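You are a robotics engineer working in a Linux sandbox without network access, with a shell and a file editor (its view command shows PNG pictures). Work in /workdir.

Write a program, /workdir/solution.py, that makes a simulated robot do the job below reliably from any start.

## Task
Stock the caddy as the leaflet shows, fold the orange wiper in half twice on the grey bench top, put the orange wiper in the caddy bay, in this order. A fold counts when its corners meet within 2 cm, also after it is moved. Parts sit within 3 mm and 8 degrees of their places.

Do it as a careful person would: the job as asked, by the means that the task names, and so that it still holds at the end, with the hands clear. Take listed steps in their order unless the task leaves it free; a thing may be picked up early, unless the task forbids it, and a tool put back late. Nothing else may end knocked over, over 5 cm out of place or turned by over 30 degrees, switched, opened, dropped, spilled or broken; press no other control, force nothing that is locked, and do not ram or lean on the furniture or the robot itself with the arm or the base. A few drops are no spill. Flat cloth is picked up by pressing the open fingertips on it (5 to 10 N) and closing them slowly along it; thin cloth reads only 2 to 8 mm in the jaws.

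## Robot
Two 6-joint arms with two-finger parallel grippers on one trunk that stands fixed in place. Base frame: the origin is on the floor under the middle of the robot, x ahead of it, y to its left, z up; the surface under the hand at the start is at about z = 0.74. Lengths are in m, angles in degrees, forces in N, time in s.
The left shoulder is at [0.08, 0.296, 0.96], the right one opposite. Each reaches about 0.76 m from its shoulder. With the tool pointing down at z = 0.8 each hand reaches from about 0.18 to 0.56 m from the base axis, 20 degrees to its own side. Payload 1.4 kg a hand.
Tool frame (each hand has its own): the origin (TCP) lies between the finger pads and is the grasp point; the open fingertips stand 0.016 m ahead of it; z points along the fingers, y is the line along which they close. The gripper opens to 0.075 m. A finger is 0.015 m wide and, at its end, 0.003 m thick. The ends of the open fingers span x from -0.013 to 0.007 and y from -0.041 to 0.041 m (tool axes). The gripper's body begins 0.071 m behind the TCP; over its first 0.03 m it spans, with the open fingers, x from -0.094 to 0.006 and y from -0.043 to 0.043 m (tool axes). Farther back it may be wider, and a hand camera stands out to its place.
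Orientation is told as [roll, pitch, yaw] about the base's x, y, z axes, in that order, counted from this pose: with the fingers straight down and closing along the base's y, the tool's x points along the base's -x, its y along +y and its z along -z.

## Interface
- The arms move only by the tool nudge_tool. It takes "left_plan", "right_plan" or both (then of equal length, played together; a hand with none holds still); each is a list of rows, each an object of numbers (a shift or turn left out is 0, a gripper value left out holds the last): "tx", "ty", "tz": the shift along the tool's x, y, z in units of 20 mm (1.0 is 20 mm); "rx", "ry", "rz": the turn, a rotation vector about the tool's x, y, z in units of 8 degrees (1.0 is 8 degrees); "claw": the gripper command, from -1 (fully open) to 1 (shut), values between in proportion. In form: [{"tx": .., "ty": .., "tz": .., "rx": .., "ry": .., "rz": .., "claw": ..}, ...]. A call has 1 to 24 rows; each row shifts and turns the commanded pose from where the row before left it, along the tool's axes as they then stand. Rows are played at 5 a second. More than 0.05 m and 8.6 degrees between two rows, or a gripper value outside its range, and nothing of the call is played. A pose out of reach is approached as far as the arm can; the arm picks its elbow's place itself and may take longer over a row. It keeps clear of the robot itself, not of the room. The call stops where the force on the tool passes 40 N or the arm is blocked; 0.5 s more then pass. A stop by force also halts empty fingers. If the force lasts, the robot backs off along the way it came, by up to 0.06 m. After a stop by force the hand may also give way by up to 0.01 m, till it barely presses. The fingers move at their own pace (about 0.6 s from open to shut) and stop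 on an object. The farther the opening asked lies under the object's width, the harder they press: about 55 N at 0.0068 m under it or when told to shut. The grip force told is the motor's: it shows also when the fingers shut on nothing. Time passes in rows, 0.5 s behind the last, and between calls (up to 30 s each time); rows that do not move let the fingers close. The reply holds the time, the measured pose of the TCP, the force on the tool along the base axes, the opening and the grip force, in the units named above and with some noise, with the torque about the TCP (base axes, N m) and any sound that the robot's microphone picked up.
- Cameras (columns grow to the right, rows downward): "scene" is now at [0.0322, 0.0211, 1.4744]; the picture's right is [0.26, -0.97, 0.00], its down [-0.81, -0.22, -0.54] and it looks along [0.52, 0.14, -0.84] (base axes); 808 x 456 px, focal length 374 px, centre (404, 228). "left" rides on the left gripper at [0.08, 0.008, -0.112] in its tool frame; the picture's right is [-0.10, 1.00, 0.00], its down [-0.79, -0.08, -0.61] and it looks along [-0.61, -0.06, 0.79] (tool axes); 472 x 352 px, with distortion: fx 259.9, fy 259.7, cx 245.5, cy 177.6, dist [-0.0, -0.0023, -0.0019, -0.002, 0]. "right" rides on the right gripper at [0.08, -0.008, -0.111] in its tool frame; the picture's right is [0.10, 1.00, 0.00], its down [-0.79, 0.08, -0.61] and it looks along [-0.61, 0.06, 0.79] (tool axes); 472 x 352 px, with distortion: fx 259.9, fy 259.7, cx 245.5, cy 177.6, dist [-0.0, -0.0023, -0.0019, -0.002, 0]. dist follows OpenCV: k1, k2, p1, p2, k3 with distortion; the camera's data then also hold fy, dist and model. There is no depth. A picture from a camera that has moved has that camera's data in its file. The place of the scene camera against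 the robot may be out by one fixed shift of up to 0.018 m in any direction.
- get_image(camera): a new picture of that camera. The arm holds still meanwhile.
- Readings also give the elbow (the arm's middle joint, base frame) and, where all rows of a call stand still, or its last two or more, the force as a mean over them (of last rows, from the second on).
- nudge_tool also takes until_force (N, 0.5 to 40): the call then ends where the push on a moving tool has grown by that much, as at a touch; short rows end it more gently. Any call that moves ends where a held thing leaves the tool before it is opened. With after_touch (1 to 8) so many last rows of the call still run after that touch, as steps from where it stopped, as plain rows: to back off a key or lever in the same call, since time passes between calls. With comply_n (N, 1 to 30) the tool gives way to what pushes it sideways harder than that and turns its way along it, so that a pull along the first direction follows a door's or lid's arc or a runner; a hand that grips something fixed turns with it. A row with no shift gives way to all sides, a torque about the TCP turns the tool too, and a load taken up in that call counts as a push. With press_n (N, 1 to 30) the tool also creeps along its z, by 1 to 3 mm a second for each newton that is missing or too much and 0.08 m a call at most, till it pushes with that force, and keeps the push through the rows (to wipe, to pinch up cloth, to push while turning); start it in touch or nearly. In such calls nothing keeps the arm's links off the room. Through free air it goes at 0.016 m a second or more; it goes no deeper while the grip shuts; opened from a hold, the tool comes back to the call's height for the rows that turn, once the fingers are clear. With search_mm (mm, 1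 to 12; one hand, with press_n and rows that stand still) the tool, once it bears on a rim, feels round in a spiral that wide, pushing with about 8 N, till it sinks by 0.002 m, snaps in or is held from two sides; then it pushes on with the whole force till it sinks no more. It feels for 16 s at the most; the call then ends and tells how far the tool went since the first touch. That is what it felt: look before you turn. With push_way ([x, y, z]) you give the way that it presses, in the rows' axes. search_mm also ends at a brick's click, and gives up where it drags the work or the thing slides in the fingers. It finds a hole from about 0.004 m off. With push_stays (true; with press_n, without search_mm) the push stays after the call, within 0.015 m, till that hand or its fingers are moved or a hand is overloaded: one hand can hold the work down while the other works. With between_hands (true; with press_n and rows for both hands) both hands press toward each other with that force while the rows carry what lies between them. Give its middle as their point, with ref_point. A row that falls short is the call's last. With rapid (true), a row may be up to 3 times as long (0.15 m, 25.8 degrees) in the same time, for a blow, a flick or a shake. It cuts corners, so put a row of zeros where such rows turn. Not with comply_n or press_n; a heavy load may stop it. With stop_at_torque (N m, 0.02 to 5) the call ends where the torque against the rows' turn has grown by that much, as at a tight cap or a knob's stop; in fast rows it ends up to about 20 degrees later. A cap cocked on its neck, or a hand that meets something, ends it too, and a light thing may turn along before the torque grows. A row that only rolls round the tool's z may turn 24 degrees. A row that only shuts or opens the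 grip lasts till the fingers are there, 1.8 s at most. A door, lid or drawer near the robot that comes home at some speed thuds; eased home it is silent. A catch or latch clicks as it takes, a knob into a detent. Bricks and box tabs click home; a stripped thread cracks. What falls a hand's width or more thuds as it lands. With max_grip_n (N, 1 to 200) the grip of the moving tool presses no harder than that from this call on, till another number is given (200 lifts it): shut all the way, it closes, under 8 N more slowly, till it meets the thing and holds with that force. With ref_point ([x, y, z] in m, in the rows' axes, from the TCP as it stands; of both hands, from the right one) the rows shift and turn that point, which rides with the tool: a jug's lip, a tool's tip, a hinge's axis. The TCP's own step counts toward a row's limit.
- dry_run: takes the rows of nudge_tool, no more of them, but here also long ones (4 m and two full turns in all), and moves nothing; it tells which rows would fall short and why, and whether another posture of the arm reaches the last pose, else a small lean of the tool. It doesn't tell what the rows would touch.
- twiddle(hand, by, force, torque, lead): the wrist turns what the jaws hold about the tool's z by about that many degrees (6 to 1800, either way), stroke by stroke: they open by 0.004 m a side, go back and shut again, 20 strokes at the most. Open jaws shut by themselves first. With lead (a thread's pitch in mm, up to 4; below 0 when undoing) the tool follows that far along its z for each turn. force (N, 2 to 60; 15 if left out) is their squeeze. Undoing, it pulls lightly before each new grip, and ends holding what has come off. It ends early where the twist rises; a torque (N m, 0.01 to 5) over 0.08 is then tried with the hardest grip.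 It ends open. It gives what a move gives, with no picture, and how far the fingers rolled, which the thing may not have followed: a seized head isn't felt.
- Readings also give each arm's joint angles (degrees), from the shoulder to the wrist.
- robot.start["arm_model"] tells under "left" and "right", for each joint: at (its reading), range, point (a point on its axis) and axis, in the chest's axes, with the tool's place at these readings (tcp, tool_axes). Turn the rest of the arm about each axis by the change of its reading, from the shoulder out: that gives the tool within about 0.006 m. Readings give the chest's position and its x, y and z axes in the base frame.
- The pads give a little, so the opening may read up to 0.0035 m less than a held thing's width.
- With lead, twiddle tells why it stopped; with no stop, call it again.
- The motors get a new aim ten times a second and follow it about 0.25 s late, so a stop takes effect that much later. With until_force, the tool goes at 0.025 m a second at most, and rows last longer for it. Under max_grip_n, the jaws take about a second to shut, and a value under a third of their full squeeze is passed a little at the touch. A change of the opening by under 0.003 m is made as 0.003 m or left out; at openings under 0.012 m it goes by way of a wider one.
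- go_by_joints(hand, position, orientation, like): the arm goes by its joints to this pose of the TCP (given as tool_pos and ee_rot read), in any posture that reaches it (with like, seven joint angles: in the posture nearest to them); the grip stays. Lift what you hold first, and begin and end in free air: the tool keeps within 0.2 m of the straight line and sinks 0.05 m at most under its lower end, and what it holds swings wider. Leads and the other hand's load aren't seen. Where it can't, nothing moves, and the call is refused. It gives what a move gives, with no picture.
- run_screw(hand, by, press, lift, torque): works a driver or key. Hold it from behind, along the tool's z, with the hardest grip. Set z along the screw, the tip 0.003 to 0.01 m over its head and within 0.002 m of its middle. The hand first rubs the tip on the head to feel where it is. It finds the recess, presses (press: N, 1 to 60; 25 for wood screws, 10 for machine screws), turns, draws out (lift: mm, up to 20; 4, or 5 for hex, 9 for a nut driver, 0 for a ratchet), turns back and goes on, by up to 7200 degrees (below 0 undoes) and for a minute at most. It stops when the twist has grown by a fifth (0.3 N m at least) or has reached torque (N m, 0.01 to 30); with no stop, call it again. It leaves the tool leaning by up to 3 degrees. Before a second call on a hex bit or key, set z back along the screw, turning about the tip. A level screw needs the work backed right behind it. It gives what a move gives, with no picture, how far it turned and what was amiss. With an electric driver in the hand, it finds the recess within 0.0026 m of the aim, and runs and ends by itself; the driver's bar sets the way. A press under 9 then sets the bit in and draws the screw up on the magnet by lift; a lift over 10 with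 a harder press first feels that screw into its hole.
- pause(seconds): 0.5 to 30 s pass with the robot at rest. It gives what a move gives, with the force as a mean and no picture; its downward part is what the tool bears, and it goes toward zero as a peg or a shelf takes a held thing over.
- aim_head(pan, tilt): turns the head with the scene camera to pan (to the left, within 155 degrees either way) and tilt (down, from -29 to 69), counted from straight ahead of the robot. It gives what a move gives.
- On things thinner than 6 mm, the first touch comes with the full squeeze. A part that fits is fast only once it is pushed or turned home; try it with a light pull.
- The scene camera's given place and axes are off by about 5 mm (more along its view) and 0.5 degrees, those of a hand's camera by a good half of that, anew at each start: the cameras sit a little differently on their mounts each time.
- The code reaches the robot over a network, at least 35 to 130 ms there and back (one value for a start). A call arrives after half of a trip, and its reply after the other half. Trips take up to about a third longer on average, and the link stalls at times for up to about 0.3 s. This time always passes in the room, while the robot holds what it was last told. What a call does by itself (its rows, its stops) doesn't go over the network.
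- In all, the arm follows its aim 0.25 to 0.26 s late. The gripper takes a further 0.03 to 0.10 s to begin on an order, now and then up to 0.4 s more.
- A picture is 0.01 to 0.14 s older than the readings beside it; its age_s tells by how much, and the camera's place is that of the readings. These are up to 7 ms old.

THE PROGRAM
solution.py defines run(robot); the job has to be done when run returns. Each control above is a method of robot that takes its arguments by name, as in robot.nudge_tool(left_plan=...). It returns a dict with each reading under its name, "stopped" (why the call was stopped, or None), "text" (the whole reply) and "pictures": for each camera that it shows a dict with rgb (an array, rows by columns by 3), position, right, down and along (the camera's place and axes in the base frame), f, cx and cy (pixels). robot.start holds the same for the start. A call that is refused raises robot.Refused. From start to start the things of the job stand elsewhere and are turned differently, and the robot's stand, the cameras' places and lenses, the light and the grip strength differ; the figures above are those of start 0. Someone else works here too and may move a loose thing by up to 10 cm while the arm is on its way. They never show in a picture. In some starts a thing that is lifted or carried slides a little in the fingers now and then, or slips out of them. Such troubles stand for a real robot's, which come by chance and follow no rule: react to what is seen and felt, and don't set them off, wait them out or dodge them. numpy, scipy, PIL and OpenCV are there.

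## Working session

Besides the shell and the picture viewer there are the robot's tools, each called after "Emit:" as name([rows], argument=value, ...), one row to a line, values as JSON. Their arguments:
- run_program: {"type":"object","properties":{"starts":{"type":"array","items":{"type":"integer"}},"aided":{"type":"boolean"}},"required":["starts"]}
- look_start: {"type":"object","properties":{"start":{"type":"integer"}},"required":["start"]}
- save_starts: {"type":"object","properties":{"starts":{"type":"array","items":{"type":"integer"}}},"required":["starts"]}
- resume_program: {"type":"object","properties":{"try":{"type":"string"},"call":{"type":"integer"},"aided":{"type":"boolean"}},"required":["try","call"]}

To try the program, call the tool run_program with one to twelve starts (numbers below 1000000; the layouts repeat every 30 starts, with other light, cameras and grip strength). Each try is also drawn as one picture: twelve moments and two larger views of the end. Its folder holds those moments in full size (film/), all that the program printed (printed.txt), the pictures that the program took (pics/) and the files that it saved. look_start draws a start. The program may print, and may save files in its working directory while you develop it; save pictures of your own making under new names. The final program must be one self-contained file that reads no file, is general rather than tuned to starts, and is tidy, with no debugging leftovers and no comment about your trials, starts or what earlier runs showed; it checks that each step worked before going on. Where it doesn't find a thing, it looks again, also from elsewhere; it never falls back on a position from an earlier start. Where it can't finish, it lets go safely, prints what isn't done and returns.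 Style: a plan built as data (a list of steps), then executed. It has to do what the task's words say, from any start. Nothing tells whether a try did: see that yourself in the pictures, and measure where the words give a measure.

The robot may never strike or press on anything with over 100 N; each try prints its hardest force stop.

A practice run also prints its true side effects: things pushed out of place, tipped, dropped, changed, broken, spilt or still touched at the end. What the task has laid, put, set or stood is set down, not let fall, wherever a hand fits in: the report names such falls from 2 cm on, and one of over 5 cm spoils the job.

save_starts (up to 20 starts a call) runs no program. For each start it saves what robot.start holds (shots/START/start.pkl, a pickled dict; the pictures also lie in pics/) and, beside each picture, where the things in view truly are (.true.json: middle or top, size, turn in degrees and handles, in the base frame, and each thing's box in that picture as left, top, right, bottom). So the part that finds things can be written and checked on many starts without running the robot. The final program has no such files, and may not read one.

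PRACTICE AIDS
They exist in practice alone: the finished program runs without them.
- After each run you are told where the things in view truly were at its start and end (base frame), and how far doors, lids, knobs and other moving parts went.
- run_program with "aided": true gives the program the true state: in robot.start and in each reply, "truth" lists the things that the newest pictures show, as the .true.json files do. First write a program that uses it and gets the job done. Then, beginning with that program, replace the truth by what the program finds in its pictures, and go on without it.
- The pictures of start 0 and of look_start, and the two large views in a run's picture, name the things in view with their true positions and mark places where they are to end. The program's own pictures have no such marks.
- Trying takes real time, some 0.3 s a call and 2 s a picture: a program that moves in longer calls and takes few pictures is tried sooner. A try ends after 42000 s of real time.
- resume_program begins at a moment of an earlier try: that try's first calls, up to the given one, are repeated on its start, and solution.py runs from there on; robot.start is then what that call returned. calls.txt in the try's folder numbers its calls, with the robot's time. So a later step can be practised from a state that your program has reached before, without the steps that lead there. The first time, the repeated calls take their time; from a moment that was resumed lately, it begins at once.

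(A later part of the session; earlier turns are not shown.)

```bash
cd /workdir/dev; python3 tv.py 8 0.11 150 217_10:165,176 217_13:66,70 217_17:48,56,103,116,175,183 217_22:76,89,130,143 217_23:51,64 217_24:45,49,118,131 217_25:51,59 217_6:45,58,104,117,170,183 217_13:75,79 217_22:148,152; grep -ah "widths\|ST flap\|RESULT iron2\|RESULT bay" ../runs/217_start{6,17,13,24,22}/log.txt | sed 's/^[^]]*\] //; s/ST //; s/RESULT //' | tr '\n' ' ' | cut -c1-1500
```

```text
flap 2.24 flap 0.47 widths [160, 147] iron2 False flap 3.08 flap 0.49 widths [159, 162] iron2 False flap 3.12 flap 0.49 widths [167, 146] iron2 False flap 2.46 flap 0.49 widths [153, 166] iron2 False flap 2.26 flap 0.49 widths [155, 171] iron2 False flap 3.24 flap 0.47 widths [144, 154] iron2 True flap 0.56 flap 0.51 widths [147, 146] iron2 True flap 0.56 widths [146, 162] bay False flap 0.49 flap 0.52 widths [151, 148] iron2 True flap 0.57 widths [148, 165] bay False flap 3.37 flap 0.48 widths [145, 148] iron2 True flap 0.51 widths [149, 144] bay True flap 3.92 iron2 False flap 2.44 flap 0.55 widths [153, 147] iron2 True flap 0.64 widths [155, 144] bay False 
```

View /workdir/view/v.png

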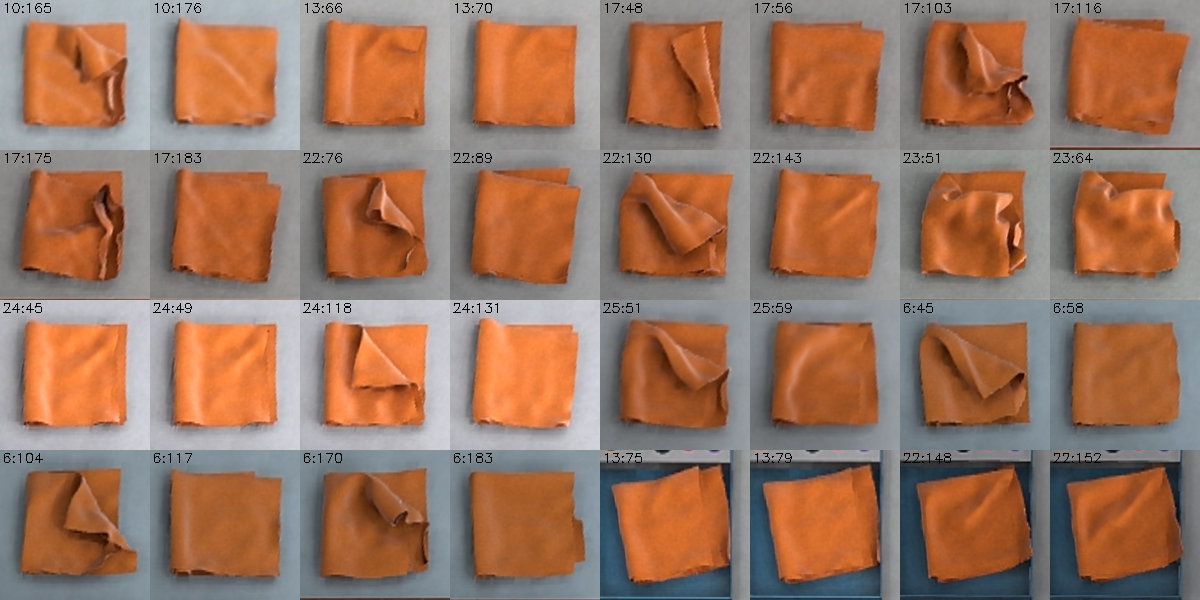

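```bash
cd /workdir/dev; cat pl.py; python3 pl.py 'iron2|bay' 217 | tail -3
```

```text
import sys,re,glob,numpy as np,pickle,cv2
from lib import *
import lib; lib.dbg=lambda *a:None
ims=[]
for pat in sys.argv[2:]:
 for f in sorted(glob.glob(f'../runs/{pat}_*/s*_plies.pkl')):
    d=pickle.load(open(f,'rb')); R=f.rsplit('/',1)[0]
    if not re.fullmatch(sys.argv[1],d['tag']): continue
    hem=Hem(d['hem']); o=Outline(load_view(glob.glob(f"{R}/v{d['scene']:03d}_*.pkl")[0]))
    for h,n in d['views'].items():
        two=len(d['views'])==2; k=h if two else 'right'; v=load_view(glob.glob(f'{R}/v{n:03d}_*.pkl')[0]); P=ply_corners(v,hem.corners[k],hem.ways(k)); c=d['all']
        c=np.zeros((2,3)) if c is None else c[[3,2]] if two and h=='left' else c[:2] if two else c
        ch=Chart(hem.corners[k][:2]-[0.035,0.04 if k=='right' else 0.07],hem.corners[k][:2]+[0.075,0.07 if k=='right' else 0.04],0.11/200); pts=ch.points(hem.corners[k][2])
        im=np.clip(v.sample(v.project(pts))*1.1,0,255).astype(np.uint8)[::-1,::-1,::-1].copy(); im=cv2.resize(im,(200,200))
        px=lambda p:tuple((199-(p[:2]-pts[0,0,:2])/ch.cell)[::-1].astype(int).tolist())
        for p,col in zip(c,[(255,0,0),(0,255,0),(255,255,0),(255,0,255)]): cv2.circle(im,px(v.on_plane(v.project(p),hem.corners[k][2])),2,col,-1)
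        for j,p in enumerate(P): cv2.circle(im,px(p),6,(0,0,0) if j else (255,255,255),1)
        cv2.putText(im,f"{R[17:]}:{n} {d['tag']}",(2,12),0,0.42,(0,0,0)); cv2.putText(im,f"s{1e3*pdist(P).max():.0f} m{1e3*o.misfit(HALF_SIDE,HALF_SIDE*(1+two)):.0f} t{1e3*pdist(c[:,:2]).max():.0f}/{1e3*pdist(c).max():.0f}",(2,28),0,0.45,(0,0,0)); ims.append(im)
while len(ims)%7: ims.append(ims[0]*0)
cv2.imwrite('../view/v.png',np.vstack([np.hstack(ims[i:i+7]) for i in range(0,len(ims),7)]))
```

View /workdir/view/v.png

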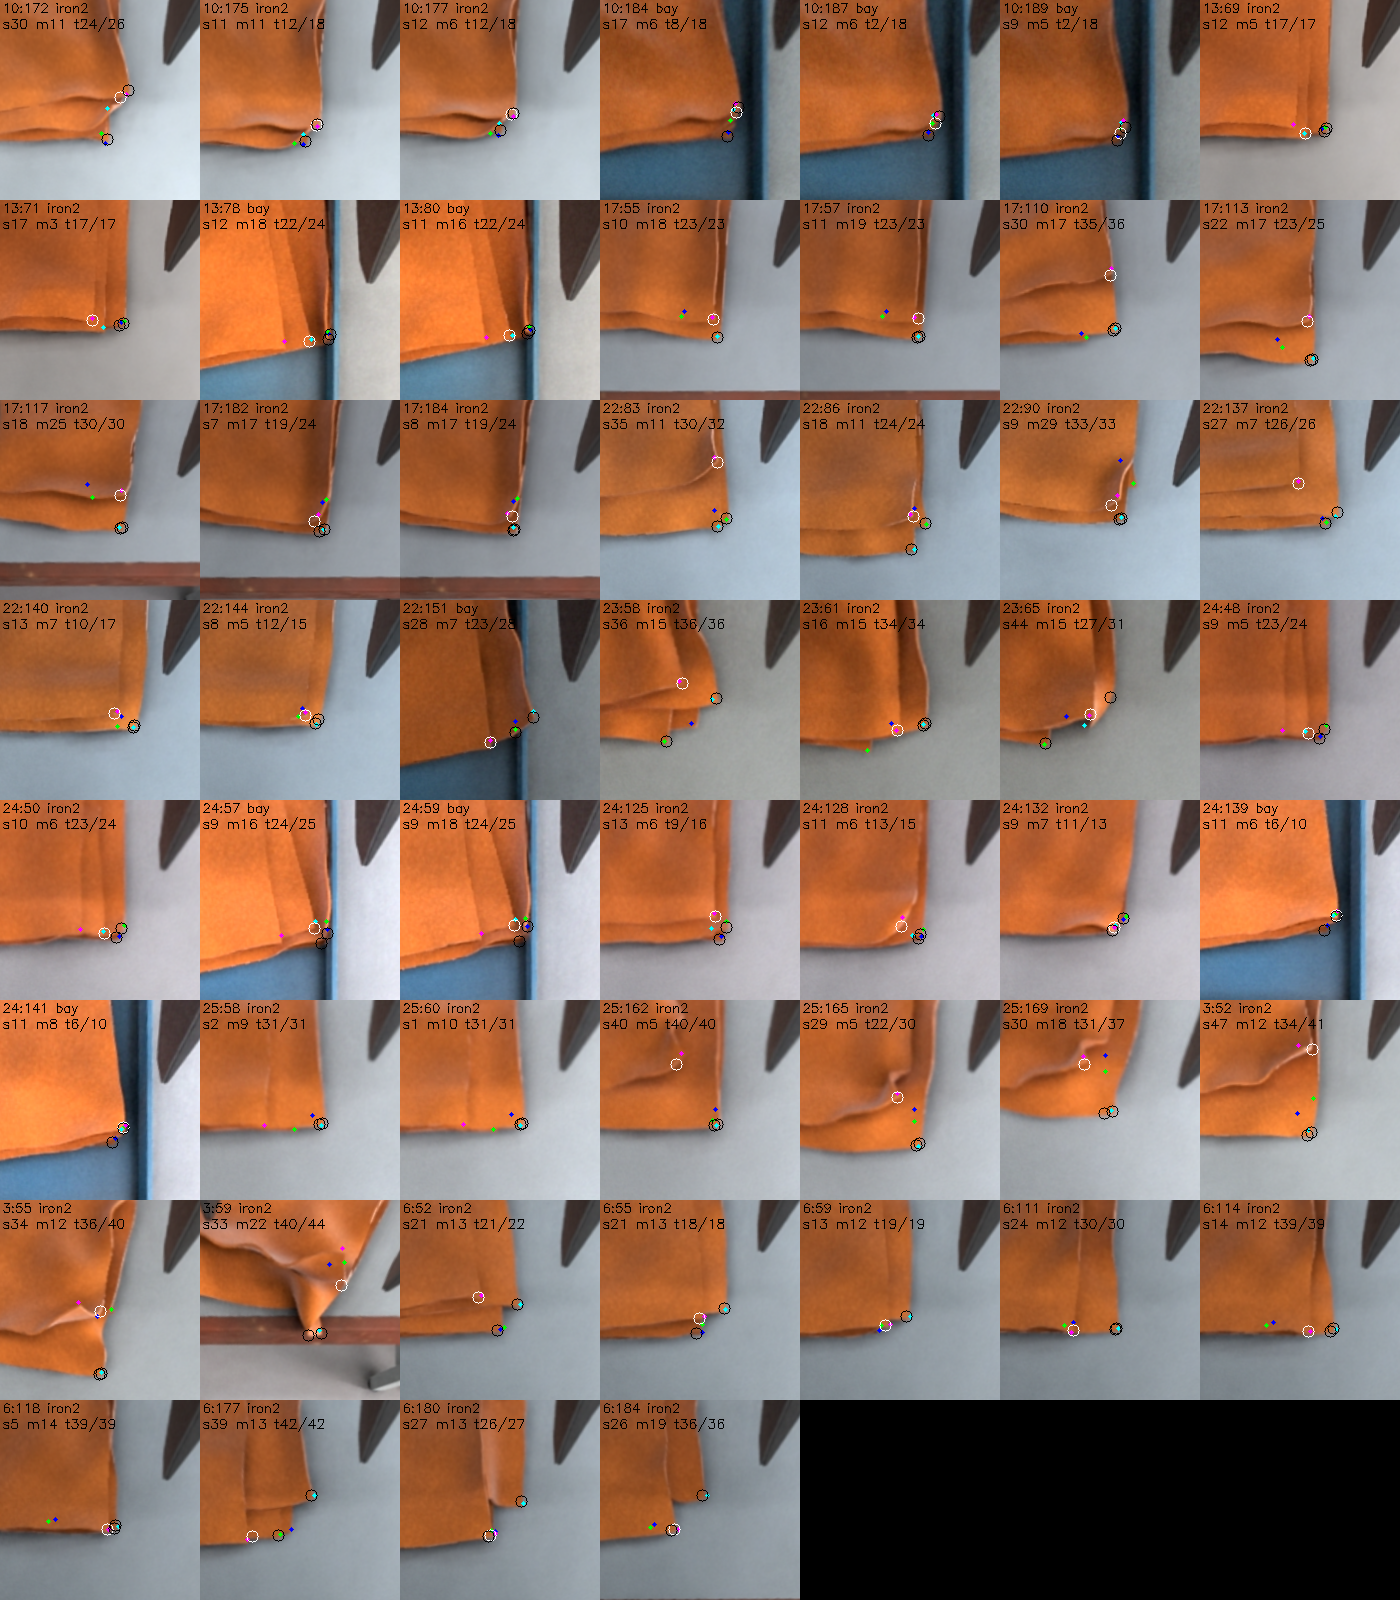

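```bash
cd /workdir/dev; grep -n "def press" -A22 src/10_arm.py; cat > pn.py <<'EOF'
import sys,re,glob,numpy as np
from lib import *
import lib; lib.dbg=lambda *a:None
num=lambda s:np.array([float(x) for x in re.findall(r'-?[\d.]+(?:e-?\d+)?',s)])
res={}
for R in sorted(glob.glob(f'../runs/{sys.argv[1]}_start*')):
    place=miss=None; drawn=None; tag=None
    for l in open(R+'/log.txt'):
        if 'RESULT' in l: tag=l.split()[-2]
        m=re.search(r'chosen [\d.]+ \[\((-?\d+), -?\d+, array\((.*?)\)\)\]$',l)
        if 'chosen' in l: place=m and num(m[2]); hd=m and int(m[1]); drawn=None
        m=re.search(r"touch \{'\w+': \(array\((.*?)\)",l)
        if m: miss=num(m[1])[:2]
        m=re.search(r'ST drawn ([\d.]+) ([\d.]+)',l)
        if m: drawn=float(m[1])-float(m[2])
        m=re.search(r'ST ironed v(\d+)',l)
        if m and place is not None and len(place)==2:
            v=load_view(glob.glob(f'{R}/v{int(m[1]):03d}_*.pkl')[0]); d=1e3*(tip_of(v.tool)[:2]-place)-miss; w=level(hd+90)[:2]
            if drawn: e=abs(d@w)-500*drawn
            else: w=w*np.sign(w@[-0.3,-1]); e=d@w
            res.setdefault((tag,'draw' if drawn else 'flap' if 20<abs(hd)%90<70 else 'stroke'),[]).append(round(e))
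for k,v in res.items(): print(k,np.mean(v).round(1),v)
EOF
python3 pn.py 217; grep -a "ST " ../runs/217_start22/log.txt | sed 's/^[^]]*\] ST //' | sed -n '/^taking/,$p' | head -24 | cut -c1-100;  grep -a "ST " ../runs/217_start6/log.txt | sed 's/^[^]]*\] ST //' | tail -17 | cut -c1-100
```

```text
281:    def press(self, ways, forces, openings=None, **options):
282-        """Take hands through poses in touch with something, one row each, while they press with forces."""
283-        return self.play({hand: [self.arms[hand].as_read(pose) for pose in way] for hand, way in ways.items()},
284-                         openings, forces, **options)
285-
286-    def swing(self, goals, **options):
287-        """Take hands to poses by turning their joints evenly, never sinking below both ends."""
288-        ways = {}
289-        for hand, goal in goals.items():
290-            arm = self.arms[hand]
291-            last = arm.as_read(goal)
292-            way = [pose_at(hand, arm.aim + share * (joints_at(hand, last) - arm.aim)) for share in (0.25, 0.5, 0.75)]
293-            floor = min(lowest_of(arm.read), lowest_of(last))
294-            ways[hand] = [shifted(pose, UP * max(0, floor - lowest_of(pose))) for pose in way] + [last]
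295-        return self.glide(ways, **options)
296-
297-    def look(self, camera):
298-        view = View(self.robot.get_image(camera=camera)["pictures"][camera])
299-        if camera == "scene":
300-            view.pose = view.given @ self.scene_error
301-        else:
302-            arm = self.arms[camera]
303-            view.read, view.slack, view.tool, view.opening = arm.read, arm.slack, arm.pose, arm.opening
('fold1', 'draw') -1.5 [1, -5, 1, -3]
('fold2', 'flap') 9.6 [10, 8, 13, 10, 10, 10, 11, 10, 15, 13, 10, 10, 13, 14, 14, 7, 9, 12, 12, 6, 10, 3, 7, 12, 8, 6, 6, 8, 6, 11, 11, 7, 9, 6, 8, 11, 10, 12, 12, 9, 9, 7]
('fold2', 'stroke') 2.2 [1, 1, 4, 1, 1, 4, 1, 3, 3, 4, 2, 2, -1, 2, -1, 7, 1, 4, 4, 4, -1, 4, -2, -2, 5, 4, 3, 4, 0, 3, 2, 3]
('fold2', 'draw') -1.7 [-1, 2, -1, -6, -1, -5, 0, -3, 3, 3, 1, -5, -5, -2, -6, -9, -3, 3, 5, -5, -1]
('stow', 'stroke') 5.6 [8, 10, 3, 7, 4, 5, 0, 4, 6, 9]
('stow', 'draw') 0.0 [0]
taking L (-11,-6,4) R (-6,-7,0)
down (-5,-6,0) (-1,14,34) (5,38,15) all 48
fold2 (-5,-7,0) (-15,3,9) (1,34,25) all 48
flap 3.92
ironed v77 (-5,-7,0) (-15,3,10) (5,32,24) all 47
ironed v78 (-5,-6,0) (-13,3,10) (21,24,23) all 46
ironed v79 (-5,-6,0) (-12,3,10) (27,19,24) all 47
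iron2 (-5,-6,0) (-12,3,10) (27,19,24) all 47
ironed v81 (-5,-6,0) (-12,0,7) (17,2,19) all 31
ironed v82 (-5,-7,0) (-12,-2,7) (18,1,19) all 32
look (-5,-7,0) (-12,-2,7) (18,1,19) all 32
drawn 0.049 0.017 (-3,-8,1) (-6,-5,1) (0,-1,29) all 29
ironed v85 (-9,-7,0) (-24,0,4) (-11,3,17) all 24
look (-9,-7,0) (-24,0,4) (-11,3,17) all 24
drawn 0.033 0.018 (-13,-8,1) (-33,-1,2) (-20,6,22) all 33
ironed v88 (-13,-7,0) (-33,0,4) (-26,4,16) all 33
iron2 (-13,-7,0) (-33,0,4) (-26,4,16) all 33
look (-13,-7,0) (-33,0,4) (-26,4,16) all 33
hang L (-3,-1,-6) R (-4,1,6)
down L (-10,-2,3) R (-3,3,7)
fold1 L (-10,-2,3) R (-3,3,7)
ironed v116 L (-10,-2,3) R (-5,0,8)
ironed v118 L (-12,-3,2) R (-6,-4,5)
look L (-12,-3,2) R (-6,-4,5)
flap 3.12
ironed v171 (-3,8,1) (5,5,18) (-11,34,5) all 36
ironed v172 (-3,7,1) (9,-5,13) (-8,33,6) all 42
ironed v173 (-3,7,0) (14,-9,12) (-4,27,5) all 41
iron2 (-3,7,0) (14,-9,12) (-4,27,5) all 41
ironed v175 (-3,6,1) (15,-11,9) (-5,26,2) all 43
ironed v176 (-3,6,1) (15,-12,8) (-6,24,1) all 42
look (-3,6,1) (15,-12,8) (-6,24,1) all 42
drawn 0.047 0.017 (-1,4,4) (16,-10,0) (-3,0,8) all 23
ironed v179 (-1,2,4) (16,-16,-1) (-4,0,7) all 27
look (-1,2,4) (16,-16,-1) (-4,0,7) all 27
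drawn 0.031 0.017 (-2,2,3) (15,-26,7) (2,-14,8) all 33
ironed v182 (-2,2,1) (16,-29,0) (-2,-13,-1) all 36
iron2 (-2,2,1) (16,-29,0) (-2,-13,-1) all 36
flap 0.49
widths [167, 146]
look (-2,2,1) (16,-29,0) (-2,-13,-1) all 36
```

```bash
cd /workdir/dev; cat > s2.py <<'EOF'
import sys,re,glob,numpy as np,pickle
np.set_printoptions(linewidth=200,suppress=True)
rows=[]
for R in sorted(glob.glob(f'../runs/{sys.argv[1]}_start*')):
    t=open(R+'/log.txt').read()
    for m in re.finditer(r'aims \[(.*?)\](.*?)RESULT iron2',t,re.S):
        if 'RESULT fold2 True' not in m[2] or 'aims' in m[2]: continue
        st=[(k[1].split()[0],np.array(eval('['+k[2].replace(' ',',')+']'))[1:,:2].ravel()) for k in re.finditer(r'ST (\w[\w. ]*?) (\(.*\)) all',m[2])]
        n=[s[0] for s in st]; i=n.index('look'); f=st[n.index('fold2')][1]; a=st[i-3][1]; b=st[i][1]; e=st[-1][1]
        v=int(re.findall(r'PLIES (\d+)',m[2])[-1]); d=pickle.load(open(f'{R}/s{v+1:03d}_plies.pkl','rb'))
        goal=np.array(m[1].split(),float); err=np.round(1e3*(d['all'][:2,:2]-goal[:2])).astype(int).ravel()
        print(R[17:],v,'flap' if i>5 else 'none',f,a,b,e,'R1,R2-goal',err); rows.append(np.r_[i>5,f,a,b,e,err])
rows=np.array(rows); print(np.median(rows[rows[:,0]>0],0)); print(rows[rows[:,0]>0].std(0).round())
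EOF
python3 s2.py 217
```

```text
10 177 flap [-1 17  3 24] [11  4 26 -2] [ 12   0  21 -10] [-1  1  3 -6] R1,R2-goal [-6  2 -8  7]
13 71 none [ 2  8  4 20] [ 2  8  4 20] [-3 10  1 16] [-3 10  1 16] R1,R2-goal [1 3 1 2]
17 57 flap [-19  13 -15  30] [-14 -18  -5  -9] [-14 -18  -6 -15] [-14 -18  -6 -15] R1,R2-goal [ 2 -1 -1  1]
17 117 flap [  5 -15   4  30] [  5 -18  31  -8] [  3 -19  29 -16] [-24 -18 -12 -16] R1,R2-goal [ 1  3 -7  0]
17 184 flap [-16  13 -14  38] [-17   7  -8  25] [-18   1 -14   5] [-18   1 -14   5] R1,R2-goal [0 2 1 0]
22 90 flap [-15   3   1  34] [-12   3  27  19] [-12  -2  18   1] [-33   0 -26   4] R1,R2-goal [ 7  1 -6 -6]
22 144 flap [-3 11 -1 31] [-2  2 16 21] [-1 -6 15 14] [-9 -8 -8 -1] R1,R2-goal [6 1 1 3]
23 65 flap [ 16   6 -14  27] [28 -8 18 12] [ 14 -12  19   6] [ -4 -10  -5 -13] R1,R2-goal [ 8  4 -7 16]
24 50 none [-1 11 -1 22] [-1 11 -1 22] [ 0  9 -1 21] [ 0  9 -1 21] R1,R2-goal [0 2 2 0]
24 132 flap [-2  7  6 15] [ 1  5 11  8] [-1  7  8  5] [-6  5 -8  6] R1,R2-goal [ 0  1  0 -1]
25 60 flap [-19  10 -19  39] [-7 -3 -5 28] [-7 -5 -7 26] [-7 -5 -7 26] R1,R2-goal [12 -1  5  9]
25 169 flap [-19   7  16  27] [-12  -2  31  19] [-13   1  23  19] [-31  -3 -12  13] R1,R2-goal [ 2 -1 -7 -1]
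3 59 flap [-2 -7 38 30] [-2 -7 39 24] [-9 -6 24  0] [-37   6 -12   4] R1,R2-goal [-19  11 -18   3]
6 59 flap [ 0 23  3 24] [ 13 -10  16  11] [ 13 -11  14  10] [  8 -17   1  -6] R1,R2-goal [-2  0 -1 -1]
6 118 flap [ -3 -25   9  15] [ -3 -26  -1   4] [ -4 -25  -8   1] [ -5 -35  -9 -29] R1,R2-goal [ 5 -1  3  3]
6 184 flap [ 4  7 -9 33] [14 -9 -4 27] [ 15 -12  -6  24] [ 16 -29  -2 -13] R1,R2-goal [ 2 -1  0  1]
[ 1.  -2.5  7.   2.  30.  -2.  -5.  16.  15.5 -2.5 -6.  14.5  5.  -8.  -6.5 -8.  -3.5  2.   1.  -1.   1. ]
[ 0. 10. 12. 14.  7. 12. 10. 15. 12. 11.  9. 14. 13. 15. 12.  7. 13.  7.  3.  6.  5.]
```

```bash
cd /workdir/dev; cat > pe.py <<'EOF'
import sys,re,glob,numpy as np,pickle,cv2,os
from lib import *
import lib; lib.dbg=lambda *a:None
from multiprocessing import Pool
def prep(f):
    d=pickle.load(open(f,'rb')); R=f.rsplit('/',1)[0]; out=[]
    if d['all'] is None or d['tag'] not in('iron1','iron2','bay'): return out
    hem=Hem(d['hem'])
    for h,n in d['views'].items():
        two=len(d['views'])==2; k=h if two else 'right'; view=load_view(glob.glob(f'{R}/v{n:03d}_*.pkl')[0]); c=d['all']
        top=c[2] if two and h=='left' else c[1] if two else c[3]; corner,ways=hem.corners[k],hem.ways(k)
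        t=(view.on_plane(view.project(top),corner[2])-corner)@ways.T
        places=corner+PLY_CHART.points(0)[...,:2]@ways; pixels,hidden=view.project(places),cover(view,grow=3,arms=False)(places)
        cloth=largest_patch(ndimage.binary_fill_holes(view.sample(pixels,blurred(wiper_cover(view),0.5))>0.5)&~hidden)
        depth,shade=ndimage.distance_transform_edt(cloth|hidden),np.log(view.sample(pixels)[...,0]+20)
        out.append(dict(name=f"{R[8:].replace('_start',':')}:{n}"+('' if two else 'q'),t=t,cloth=cloth,hidden=hidden,depth=depth,m=[ply_marks(T(shade)) for T in(np.asarray,np.transpose)],n=[ply_marks(-T(shade)) for T in(np.asarray,np.transpose)]))
    return out
if not os.path.exists('pe.pkl'):
    pickle.dump(sum(Pool(2).map(prep,[f for r in(211,215,217) for f in sorted(glob.glob(f'../runs/{r}_*/s*_plies.pkl'))]),[]),open('pe.pkl','wb'))
D=pickle.load(open('pe.pkl','rb')); off=PLY_CHART.points(0)[...,:2]
def runs(d,neg):
    r=[]
    for T,m,n in zip((np.asarray,np.transpose),d['m'],d['n']):
        r.append(T(best_runs(np.select([T(d['hidden']),T(d['depth'])>3.5,T(d['depth'])>0],[0,np.maximum(m,neg*n)-UNMARKED,ON_RIM-0.02*(T(d['depth'])-1)],-1))))
    return r
for neg in (0,0.9):
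    RS=[runs(d,neg) for d in D]
    for cap,keep,k in ((99,1,0),(8,0.3,100),(8,0.3,200),(5,0.2,200),(10,0.3,300),(5,0.3,300),(99,1,300),(99,1,600),(3,0.3,300)):
        bad=[];es=[]
        for d,r in zip(D,RS):
            s=sum(np.minimum(x,cap+keep*(x-cap)) for x in r)+k*off.sum(-1)
            p=off[d['cloth']][s[d['cloth']].argmax()]; e=1e3*np.linalg.norm(p-d['t']); es.append(e)
            if e>8: bad.append(f"{d['name']}{'+' if (p-d['t']).sum()>0 else '-'}{e:.0f}")
        print(neg,cap,keep,k,len(D),'bad',len(bad),'q',sum('q' in b for b in bad),'plus',sum('+' in b for b in bad),'med',np.median(es).round(1),*(bad if (neg,cap,k) in((0,99,0),(0,5,200)) else []))
EOF
time python3 pe.py
```

```text
0 99 1 0 312 bad 40 q 24 plus 3 med 2.2 211:10:51q-12 211:11:123-18 211:22:124-13 211:5:171-11 211:6:113q-10 211:6:121q-9 211:9:63q+35 215:1:141+16 215:14:99q+13 215:14:144-10 215:14:147-9 215:17:143-14 215:17:147-19 215:17:152-27 215:20:86q-10 215:20:88q-9 215:26:150q-15 215:26:153q-14 215:26:157q-13 215:26:164q-15 215:26:168q-13 215:26:172q-14 217:10:98-12 217:10:102-11 217:10:107-11 217:13:69q-9 217:13:78q-14 217:13:80q-13 217:24:48q-14 217:24:50q-13 217:24:57q-19 217:24:59q-19 217:24:108-9 217:24:111-9 217:25:58q-32 217:25:60q-32 217:28:124-12 217:28:127-12 217:3:55q-13 217:3:59q-21
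0 8 0.3 100 312 bad 40 q 14 plus 13 med 2.4
0 8 0.3 200 312 bad 305 q 97 plus 303 med 105.2
0 5 0.2 200 312 bad 312 q 104 plus 312 med 105.2 211:0:40+103 211:0:41+101 211:0:88+104 211:0:89+95 211:10:27+111 211:10:28+111 211:10:43q+97 211:10:51q+80 211:11:54+101 211:11:55+79 211:11:122+108 211:11:123+80 211:11:156q+86 211:2:46+103 211:2:47+100 211:2:66q+74 211:2:103+108 211:2:104+110 211:2:115q+103 211:2:123q+107 211:22:43+107 211:22:44+98 211:22:70+97 211:22:71+109 211:22:86q+86 211:22:124+92 211:22:125+103 211:22:182+92 211:22:183+85 211:4:79+97 211:4:80+93 211:5:35+110 211:5:36+105 211:5:55q+64 211:5:137+99 211:5:138+76 211:5:171+89 211:5:172+102 211:5:191q+77 211:6:43+108 211:6:44+98 211:6:59q+94 211:6:67q+94 211:6:97+109 211:6:98+108 211:6:113q+75 211:6:121q+83 211:8:84+107 211:8:85+102 211:8:96q+98 211:8:104q+101 211:8:152+110 211:8:153+109 211:8:168q+87 211:9:43+107 211:9:44+112 211:9:63q+126 215:1:39+112 215:1:40+99 215:1:43+108 215:1:44+108 215:1:46+103 215:1:47+101 215:1:141+104 215:1:142+113 215:1:145+110 215:1:146+113 215:1:150+100 215:1:151+114 215:10:58+116 215:10:59+107 215:10:61+114 215:10:62+110 215:10:76q+73 215:10:79q+104 215:10:83q+87 215:10:168+124 215:10:169+107 215:10:171+125 215:10:172+113 215:12:113+112 215:12:114+99 215:12:116+110 215:12:117+100 215:12:127q+103 215:12:129q+102 215:14:68+112 215:14:69+105 215:14:71+111 215:14:72+106 215:14:99q+133 215:14:101q+96 215:14:143+110 215:14:144+101 215:14:146+109 215:14:147+102 215:14:161q+93 215:14:164q+102 215:14:166q+101 215:14:173q+107 215:14:177q+105 215:14:181q+108 215:14:183q+106 215:17:31+102 215:17:32+109 215:17:34+102 215:17:35+110 215:17:142+111 215:17:143+81 215:17:146+111 215:17:147+83 215:17:151+111 215:17:152+72 215:20:69+110 215:20:70+109 215:20:72+110 215:20:73+108 215:20:83q+106 215:20:86q+110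 215:20:88q+105 215:20:95q+95 215:20:98q+97 215:20:102q+104 215:25:119+112 215:25:120+107 215:25:122+110 215:25:123+107 215:25:137q+102 215:25:139q+101 215:26:55+116 215:26:56+101 215:26:59+114 215:26:60+107 215:26:62+115 215:26:63+104 215:26:126+103 215:26:127+110 215:26:129+104 215:26:130+111 215:26:150q+65 215:26:153q+83 215:26:157q+96 215:26:164q+89 215:26:168q+87 215:26:172q+89 215:29:34+112 215:29:35+101 215:29:37+111 215:29:38+110 215:29:140+106 215:29:141+114 215:29:143+107 215:29:144+113 215:3:116+112 215:3:117+103 215:3:119+113 215:3:120+105 215:3:134q+102 215:3:137q+107 215:3:139q+104 215:3:146q+104 215:3:149q+108 215:3:151q+106 215:7:121+80 215:7:122+109 215:7:125+119 215:7:126+110 215:7:128+111 215:7:129+103 215:7:170+111 215:7:171+76 215:7:173+105 215:7:174+88 217:10:27+115 217:10:28+109 217:10:30+116 217:10:31+109 217:10:97+114 217:10:98+93 217:10:101+112 217:10:102+93 217:10:106+112 217:10:107+92 217:10:154+111 217:10:155+104 217:10:157+112 217:10:158+96 217:10:172q+98 217:10:175q+108 217:10:177q+102 217:10:184q+107 217:10:187q+110 217:10:189q+108 217:13:34+112 217:13:35+109 217:13:37+109 217:13:38+108 217:13:55+106 217:13:56+108 217:13:58+111 217:13:59+110 217:13:69q+99 217:13:71q+96 217:13:78q+100 217:13:80q+100 217:17:37+110 217:17:38+109 217:17:40+110 217:17:41+110 217:17:55q+102 217:17:57q+102 217:17:92+104 217:17:93+110 217:17:95+105 217:17:96+110 217:17:110q+83 217:17:113q+101 217:17:117q+92 217:17:164+112 217:17:165+108 217:17:167+112 217:17:168+109 217:17:182q+102 217:17:184q+99 217:22:65+111 217:22:66+109 217:22:68+109 217:22:69+108 217:22:83q+81 217:22:86q+100 217:22:90q+93 217:22:119+111 217:22:120+108 217:22:122+112 217:22:123+107 217:22:137q+78 217:22:140q+101 217:22:144q+97 217:22:151q+102 217:23:40+109 217:23:41+109 217:23:43+108 217:23:44+108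 217:23:58q+75 217:23:61q+103 217:23:65q+93 217:24:34+110 217:24:35+107 217:24:37+111 217:24:38+107 217:24:48q+91 217:24:50q+97 217:24:57q+97 217:24:59q+96 217:24:107+111 217:24:108+101 217:24:110+111 217:24:111+102 217:24:125q+101 217:24:128q+99 217:24:132q+107 217:24:139q+110 217:24:141q+110 217:25:40+113 217:25:41+105 217:25:43+113 217:25:44+104 217:25:58q+92 217:25:60q+91 217:25:144+113 217:25:145+112 217:25:147+114 217:25:148+111 217:25:162q+64 217:25:165q+86 217:25:169q+65 217:28:120+100 217:28:121+111 217:28:124+100 217:28:125+111 217:28:127+97 217:28:128+113 217:3:34+107 217:3:35+105 217:3:37+105 217:3:38+105 217:3:52q+68 217:3:55q+85 217:3:59q+74 217:6:34+112 217:6:35+108 217:6:37+111 217:6:38+109 217:6:52q+82 217:6:55q+99 217:6:59q+98 217:6:93+112 217:6:94+105 217:6:96+109 217:6:97+106 217:6:111q+98 217:6:114q+108 217:6:118q+106 217:6:155+97 217:6:156+101 217:6:159+105 217:6:160+101 217:6:162+104 217:6:163+103 217:6:177q+94 217:6:180q+103 217:6:184q+96
0 10 0.3 300 312 bad 312 q 104 plus 312 med 106.1
0 5 0.3 300 312 bad 312 q 104 plus 312 med 106.1
0 99 1 300 312 bad 303 q 95 plus 301 med 106.1
0 99 1 600 312 bad 312 q 104 plus 312 med 106.1
0 3 0.3 300 312 bad 312 q 104 plus 312 med 106.1
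0.9 99 1 0 312 bad 42 q 24 plus 5 med 2.5
0.9 8 0.3 100 312 bad 39 q 13 plus 13 med 3.4
0.9 8 0.3 200 312 bad 306 q 98 plus 303 med 105.1
0.9 5 0.2 200 312 bad 312 q 104 plus 312 med 105.1
0.9 10 0.3 300 312 bad 312 q 104 plus 312 med 106.1
0.9 5 0.3 300 312 bad 312 q 104 plus 312 med 106.1
0.9 99 1 300 312 bad 303 q 95 plus 302 med 106.1
0.9 99 1 600 312 bad 312 q 104 plus 312 med 106.2
0.9 3 0.3 300 312 bad 312 q 104 plus 312 med 106.1
real	0m10.765s
user	0m16.278s
sys	0m1.167s
```

```bash
cd /workdir/dev; sed -i '/^for neg in/,$d' pe.py; cat >> pe.py <<'EOF'
for neg in (0,0.9):
    RS=[runs(d,neg) for d in D]
    for t,tot,k in eval(sys.argv[1]):
        bad=[];es=[]
        for d,r in zip(D,RS):
            s=sum(r); s=s+k*(off.sum(-1)+0.06)*((np.minimum(*r)>t)&(s>tot))
            p=off[d['cloth']][s[d['cloth']].argmax()]; e=1e3*np.linalg.norm(p-d['t']); es.append(e)
            if e>8: bad.append(f"{d['name']}{'+' if (p-d['t']).sum()>0 else '-'}{e:.0f}")
        print(neg,t,tot,k,'bad',len(bad),'q',sum('q' in b for b in bad),'plus',sum('+' in b for b in bad),'med',np.median(es).round(1),*(bad[:40] if len(sys.argv)>2 else []))
EOF
python3 pe.py '[(t,tot,k) for t,tot in((0,4),(2,6),(0,9),(4,8),(3,12)) for k in (700,1500)]'
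```

```text
0 0 4 700 bad 112 q 24 plus 86 med 4.7
0 0 4 1500 bad 279 q 90 plus 265 med 16.3
0 2 6 700 bad 89 q 20 plus 61 med 4.2
0 2 6 1500 bad 262 q 84 plus 244 med 13.3
0 0 9 700 bad 85 q 21 plus 58 med 3.9
0 0 9 1500 bad 255 q 85 plus 239 med 13.2
0 4 8 700 bad 63 q 17 plus 35 med 3.6
0 4 8 1500 bad 206 q 78 plus 187 med 10.8
0 3 12 700 bad 61 q 18 plus 33 med 3.6
0 3 12 1500 bad 199 q 80 plus 180 med 9.4
0.9 0 4 700 bad 159 q 33 plus 140 med 8.6
0.9 0 4 1500 bad 299 q 99 plus 291 med 21.8
0.9 2 6 700 bad 136 q 23 plus 114 med 6.8
0.9 2 6 1500 bad 292 q 97 plus 281 med 19.3
0.9 0 9 700 bad 143 q 30 plus 120 med 7.2
0.9 0 9 1500 bad 290 q 98 plus 279 med 19.1
0.9 4 8 700 bad 115 q 20 plus 90 med 6.2
0.9 4 8 1500 bad 280 q 93 plus 265 med 15.6
0.9 3 12 700 bad 111 q 22 plus 86 med 6.2
0.9 3 12 1500 bad 277 q 94 plus 261 med 14.7
```

```bash
cd /workdir/dev; sed -i 's/&(s>tot))/\&(s>tot)\&(s==ndimage.maximum_filter(s,9)))/' pe.py; python3 pe.py '[(t,tot,k) for t,tot in((0,2),(0,6),(2,6),(0,9),(4,8),(3,12)) for k in (1500,)]'
```

```text
0 0 2 1500 bad 77 q 22 plus 60 med 2.6
0 0 6 1500 bad 64 q 20 plus 43 med 2.4
0 2 6 1500 bad 49 q 16 plus 27 med 2.2
0 0 9 1500 bad 42 q 18 plus 21 med 2.2
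0 4 8 1500 bad 34 q 15 plus 12 med 2.1
0 3 12 1500 bad 34 q 15 plus 12 med 2.1
0.9 0 2 1500 bad 119 q 34 plus 100 med 3.6
0.9 0 6 1500 bad 96 q 28 plus 76 med 3.0
0.9 2 6 1500 bad 80 q 20 plus 57 med 2.8
0.9 0 9 1500 bad 82 q 23 plus 58 med 2.8
0.9 4 8 1500 bad 55 q 15 plus 29 med 2.6
0.9 3 12 1500 bad 53 q 17 plus 26 med 2.5
```

```bash
cd /workdir/dev; sed -i 's/^for neg in (0,0.9)/for neg in (0,)/' pe.py; python3 pe.py '[(4,8,1500)]' v;  python3 pe.py '[(t,0,k) for t in(3,4,5,6) for k in (500,900,1500)]'
```

```text
0 4 8 1500 bad 34 q 15 plus 12 med 2.1 211:11:123-18 211:2:103+16 211:22:44+11 211:22:124-13 211:6:113q-10 211:6:121q-9 211:9:63q-72 215:1:141+16 215:1:150+22 215:10:171+9 215:14:99q+13 215:14:144-10 215:14:147-9 215:17:143-22 215:17:147-19 215:17:152-27 215:20:88q+13 215:26:60+16 215:26:150q-15 215:26:153q-19 215:26:157q-13 215:26:164q-15 215:26:168q-13 215:26:172q-14 215:7:126+33 217:10:102-11 217:10:107-11 217:22:90q+18 217:24:108-9 217:24:111-9 217:25:165q+14 217:3:55q-13 217:3:59q-16 217:6:160+17
0 3 0 500 bad 38 q 14 plus 11 med 2.2
0 3 0 900 bad 41 q 14 plus 16 med 2.2
0 3 0 1500 bad 40 q 15 plus 18 med 2.2
0 4 0 500 bad 32 q 14 plus 5 med 2.1
0 4 0 900 bad 35 q 14 plus 10 med 2.1
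0 4 0 1500 bad 34 q 15 plus 12 med 2.1
0 5 0 500 bad 32 q 16 plus 4 med 2.1
0 5 0 900 bad 32 q 16 plus 6 med 2.1
0 5 0 1500 bad 30 q 15 plus 6 med 2.1
0 6 0 500 bad 34 q 17 plus 4 med 2.1
0 6 0 900 bad 35 q 17 plus 6 med 2.1
0 6 0 1500 bad 33 q 16 plus 6 med 2.1
```

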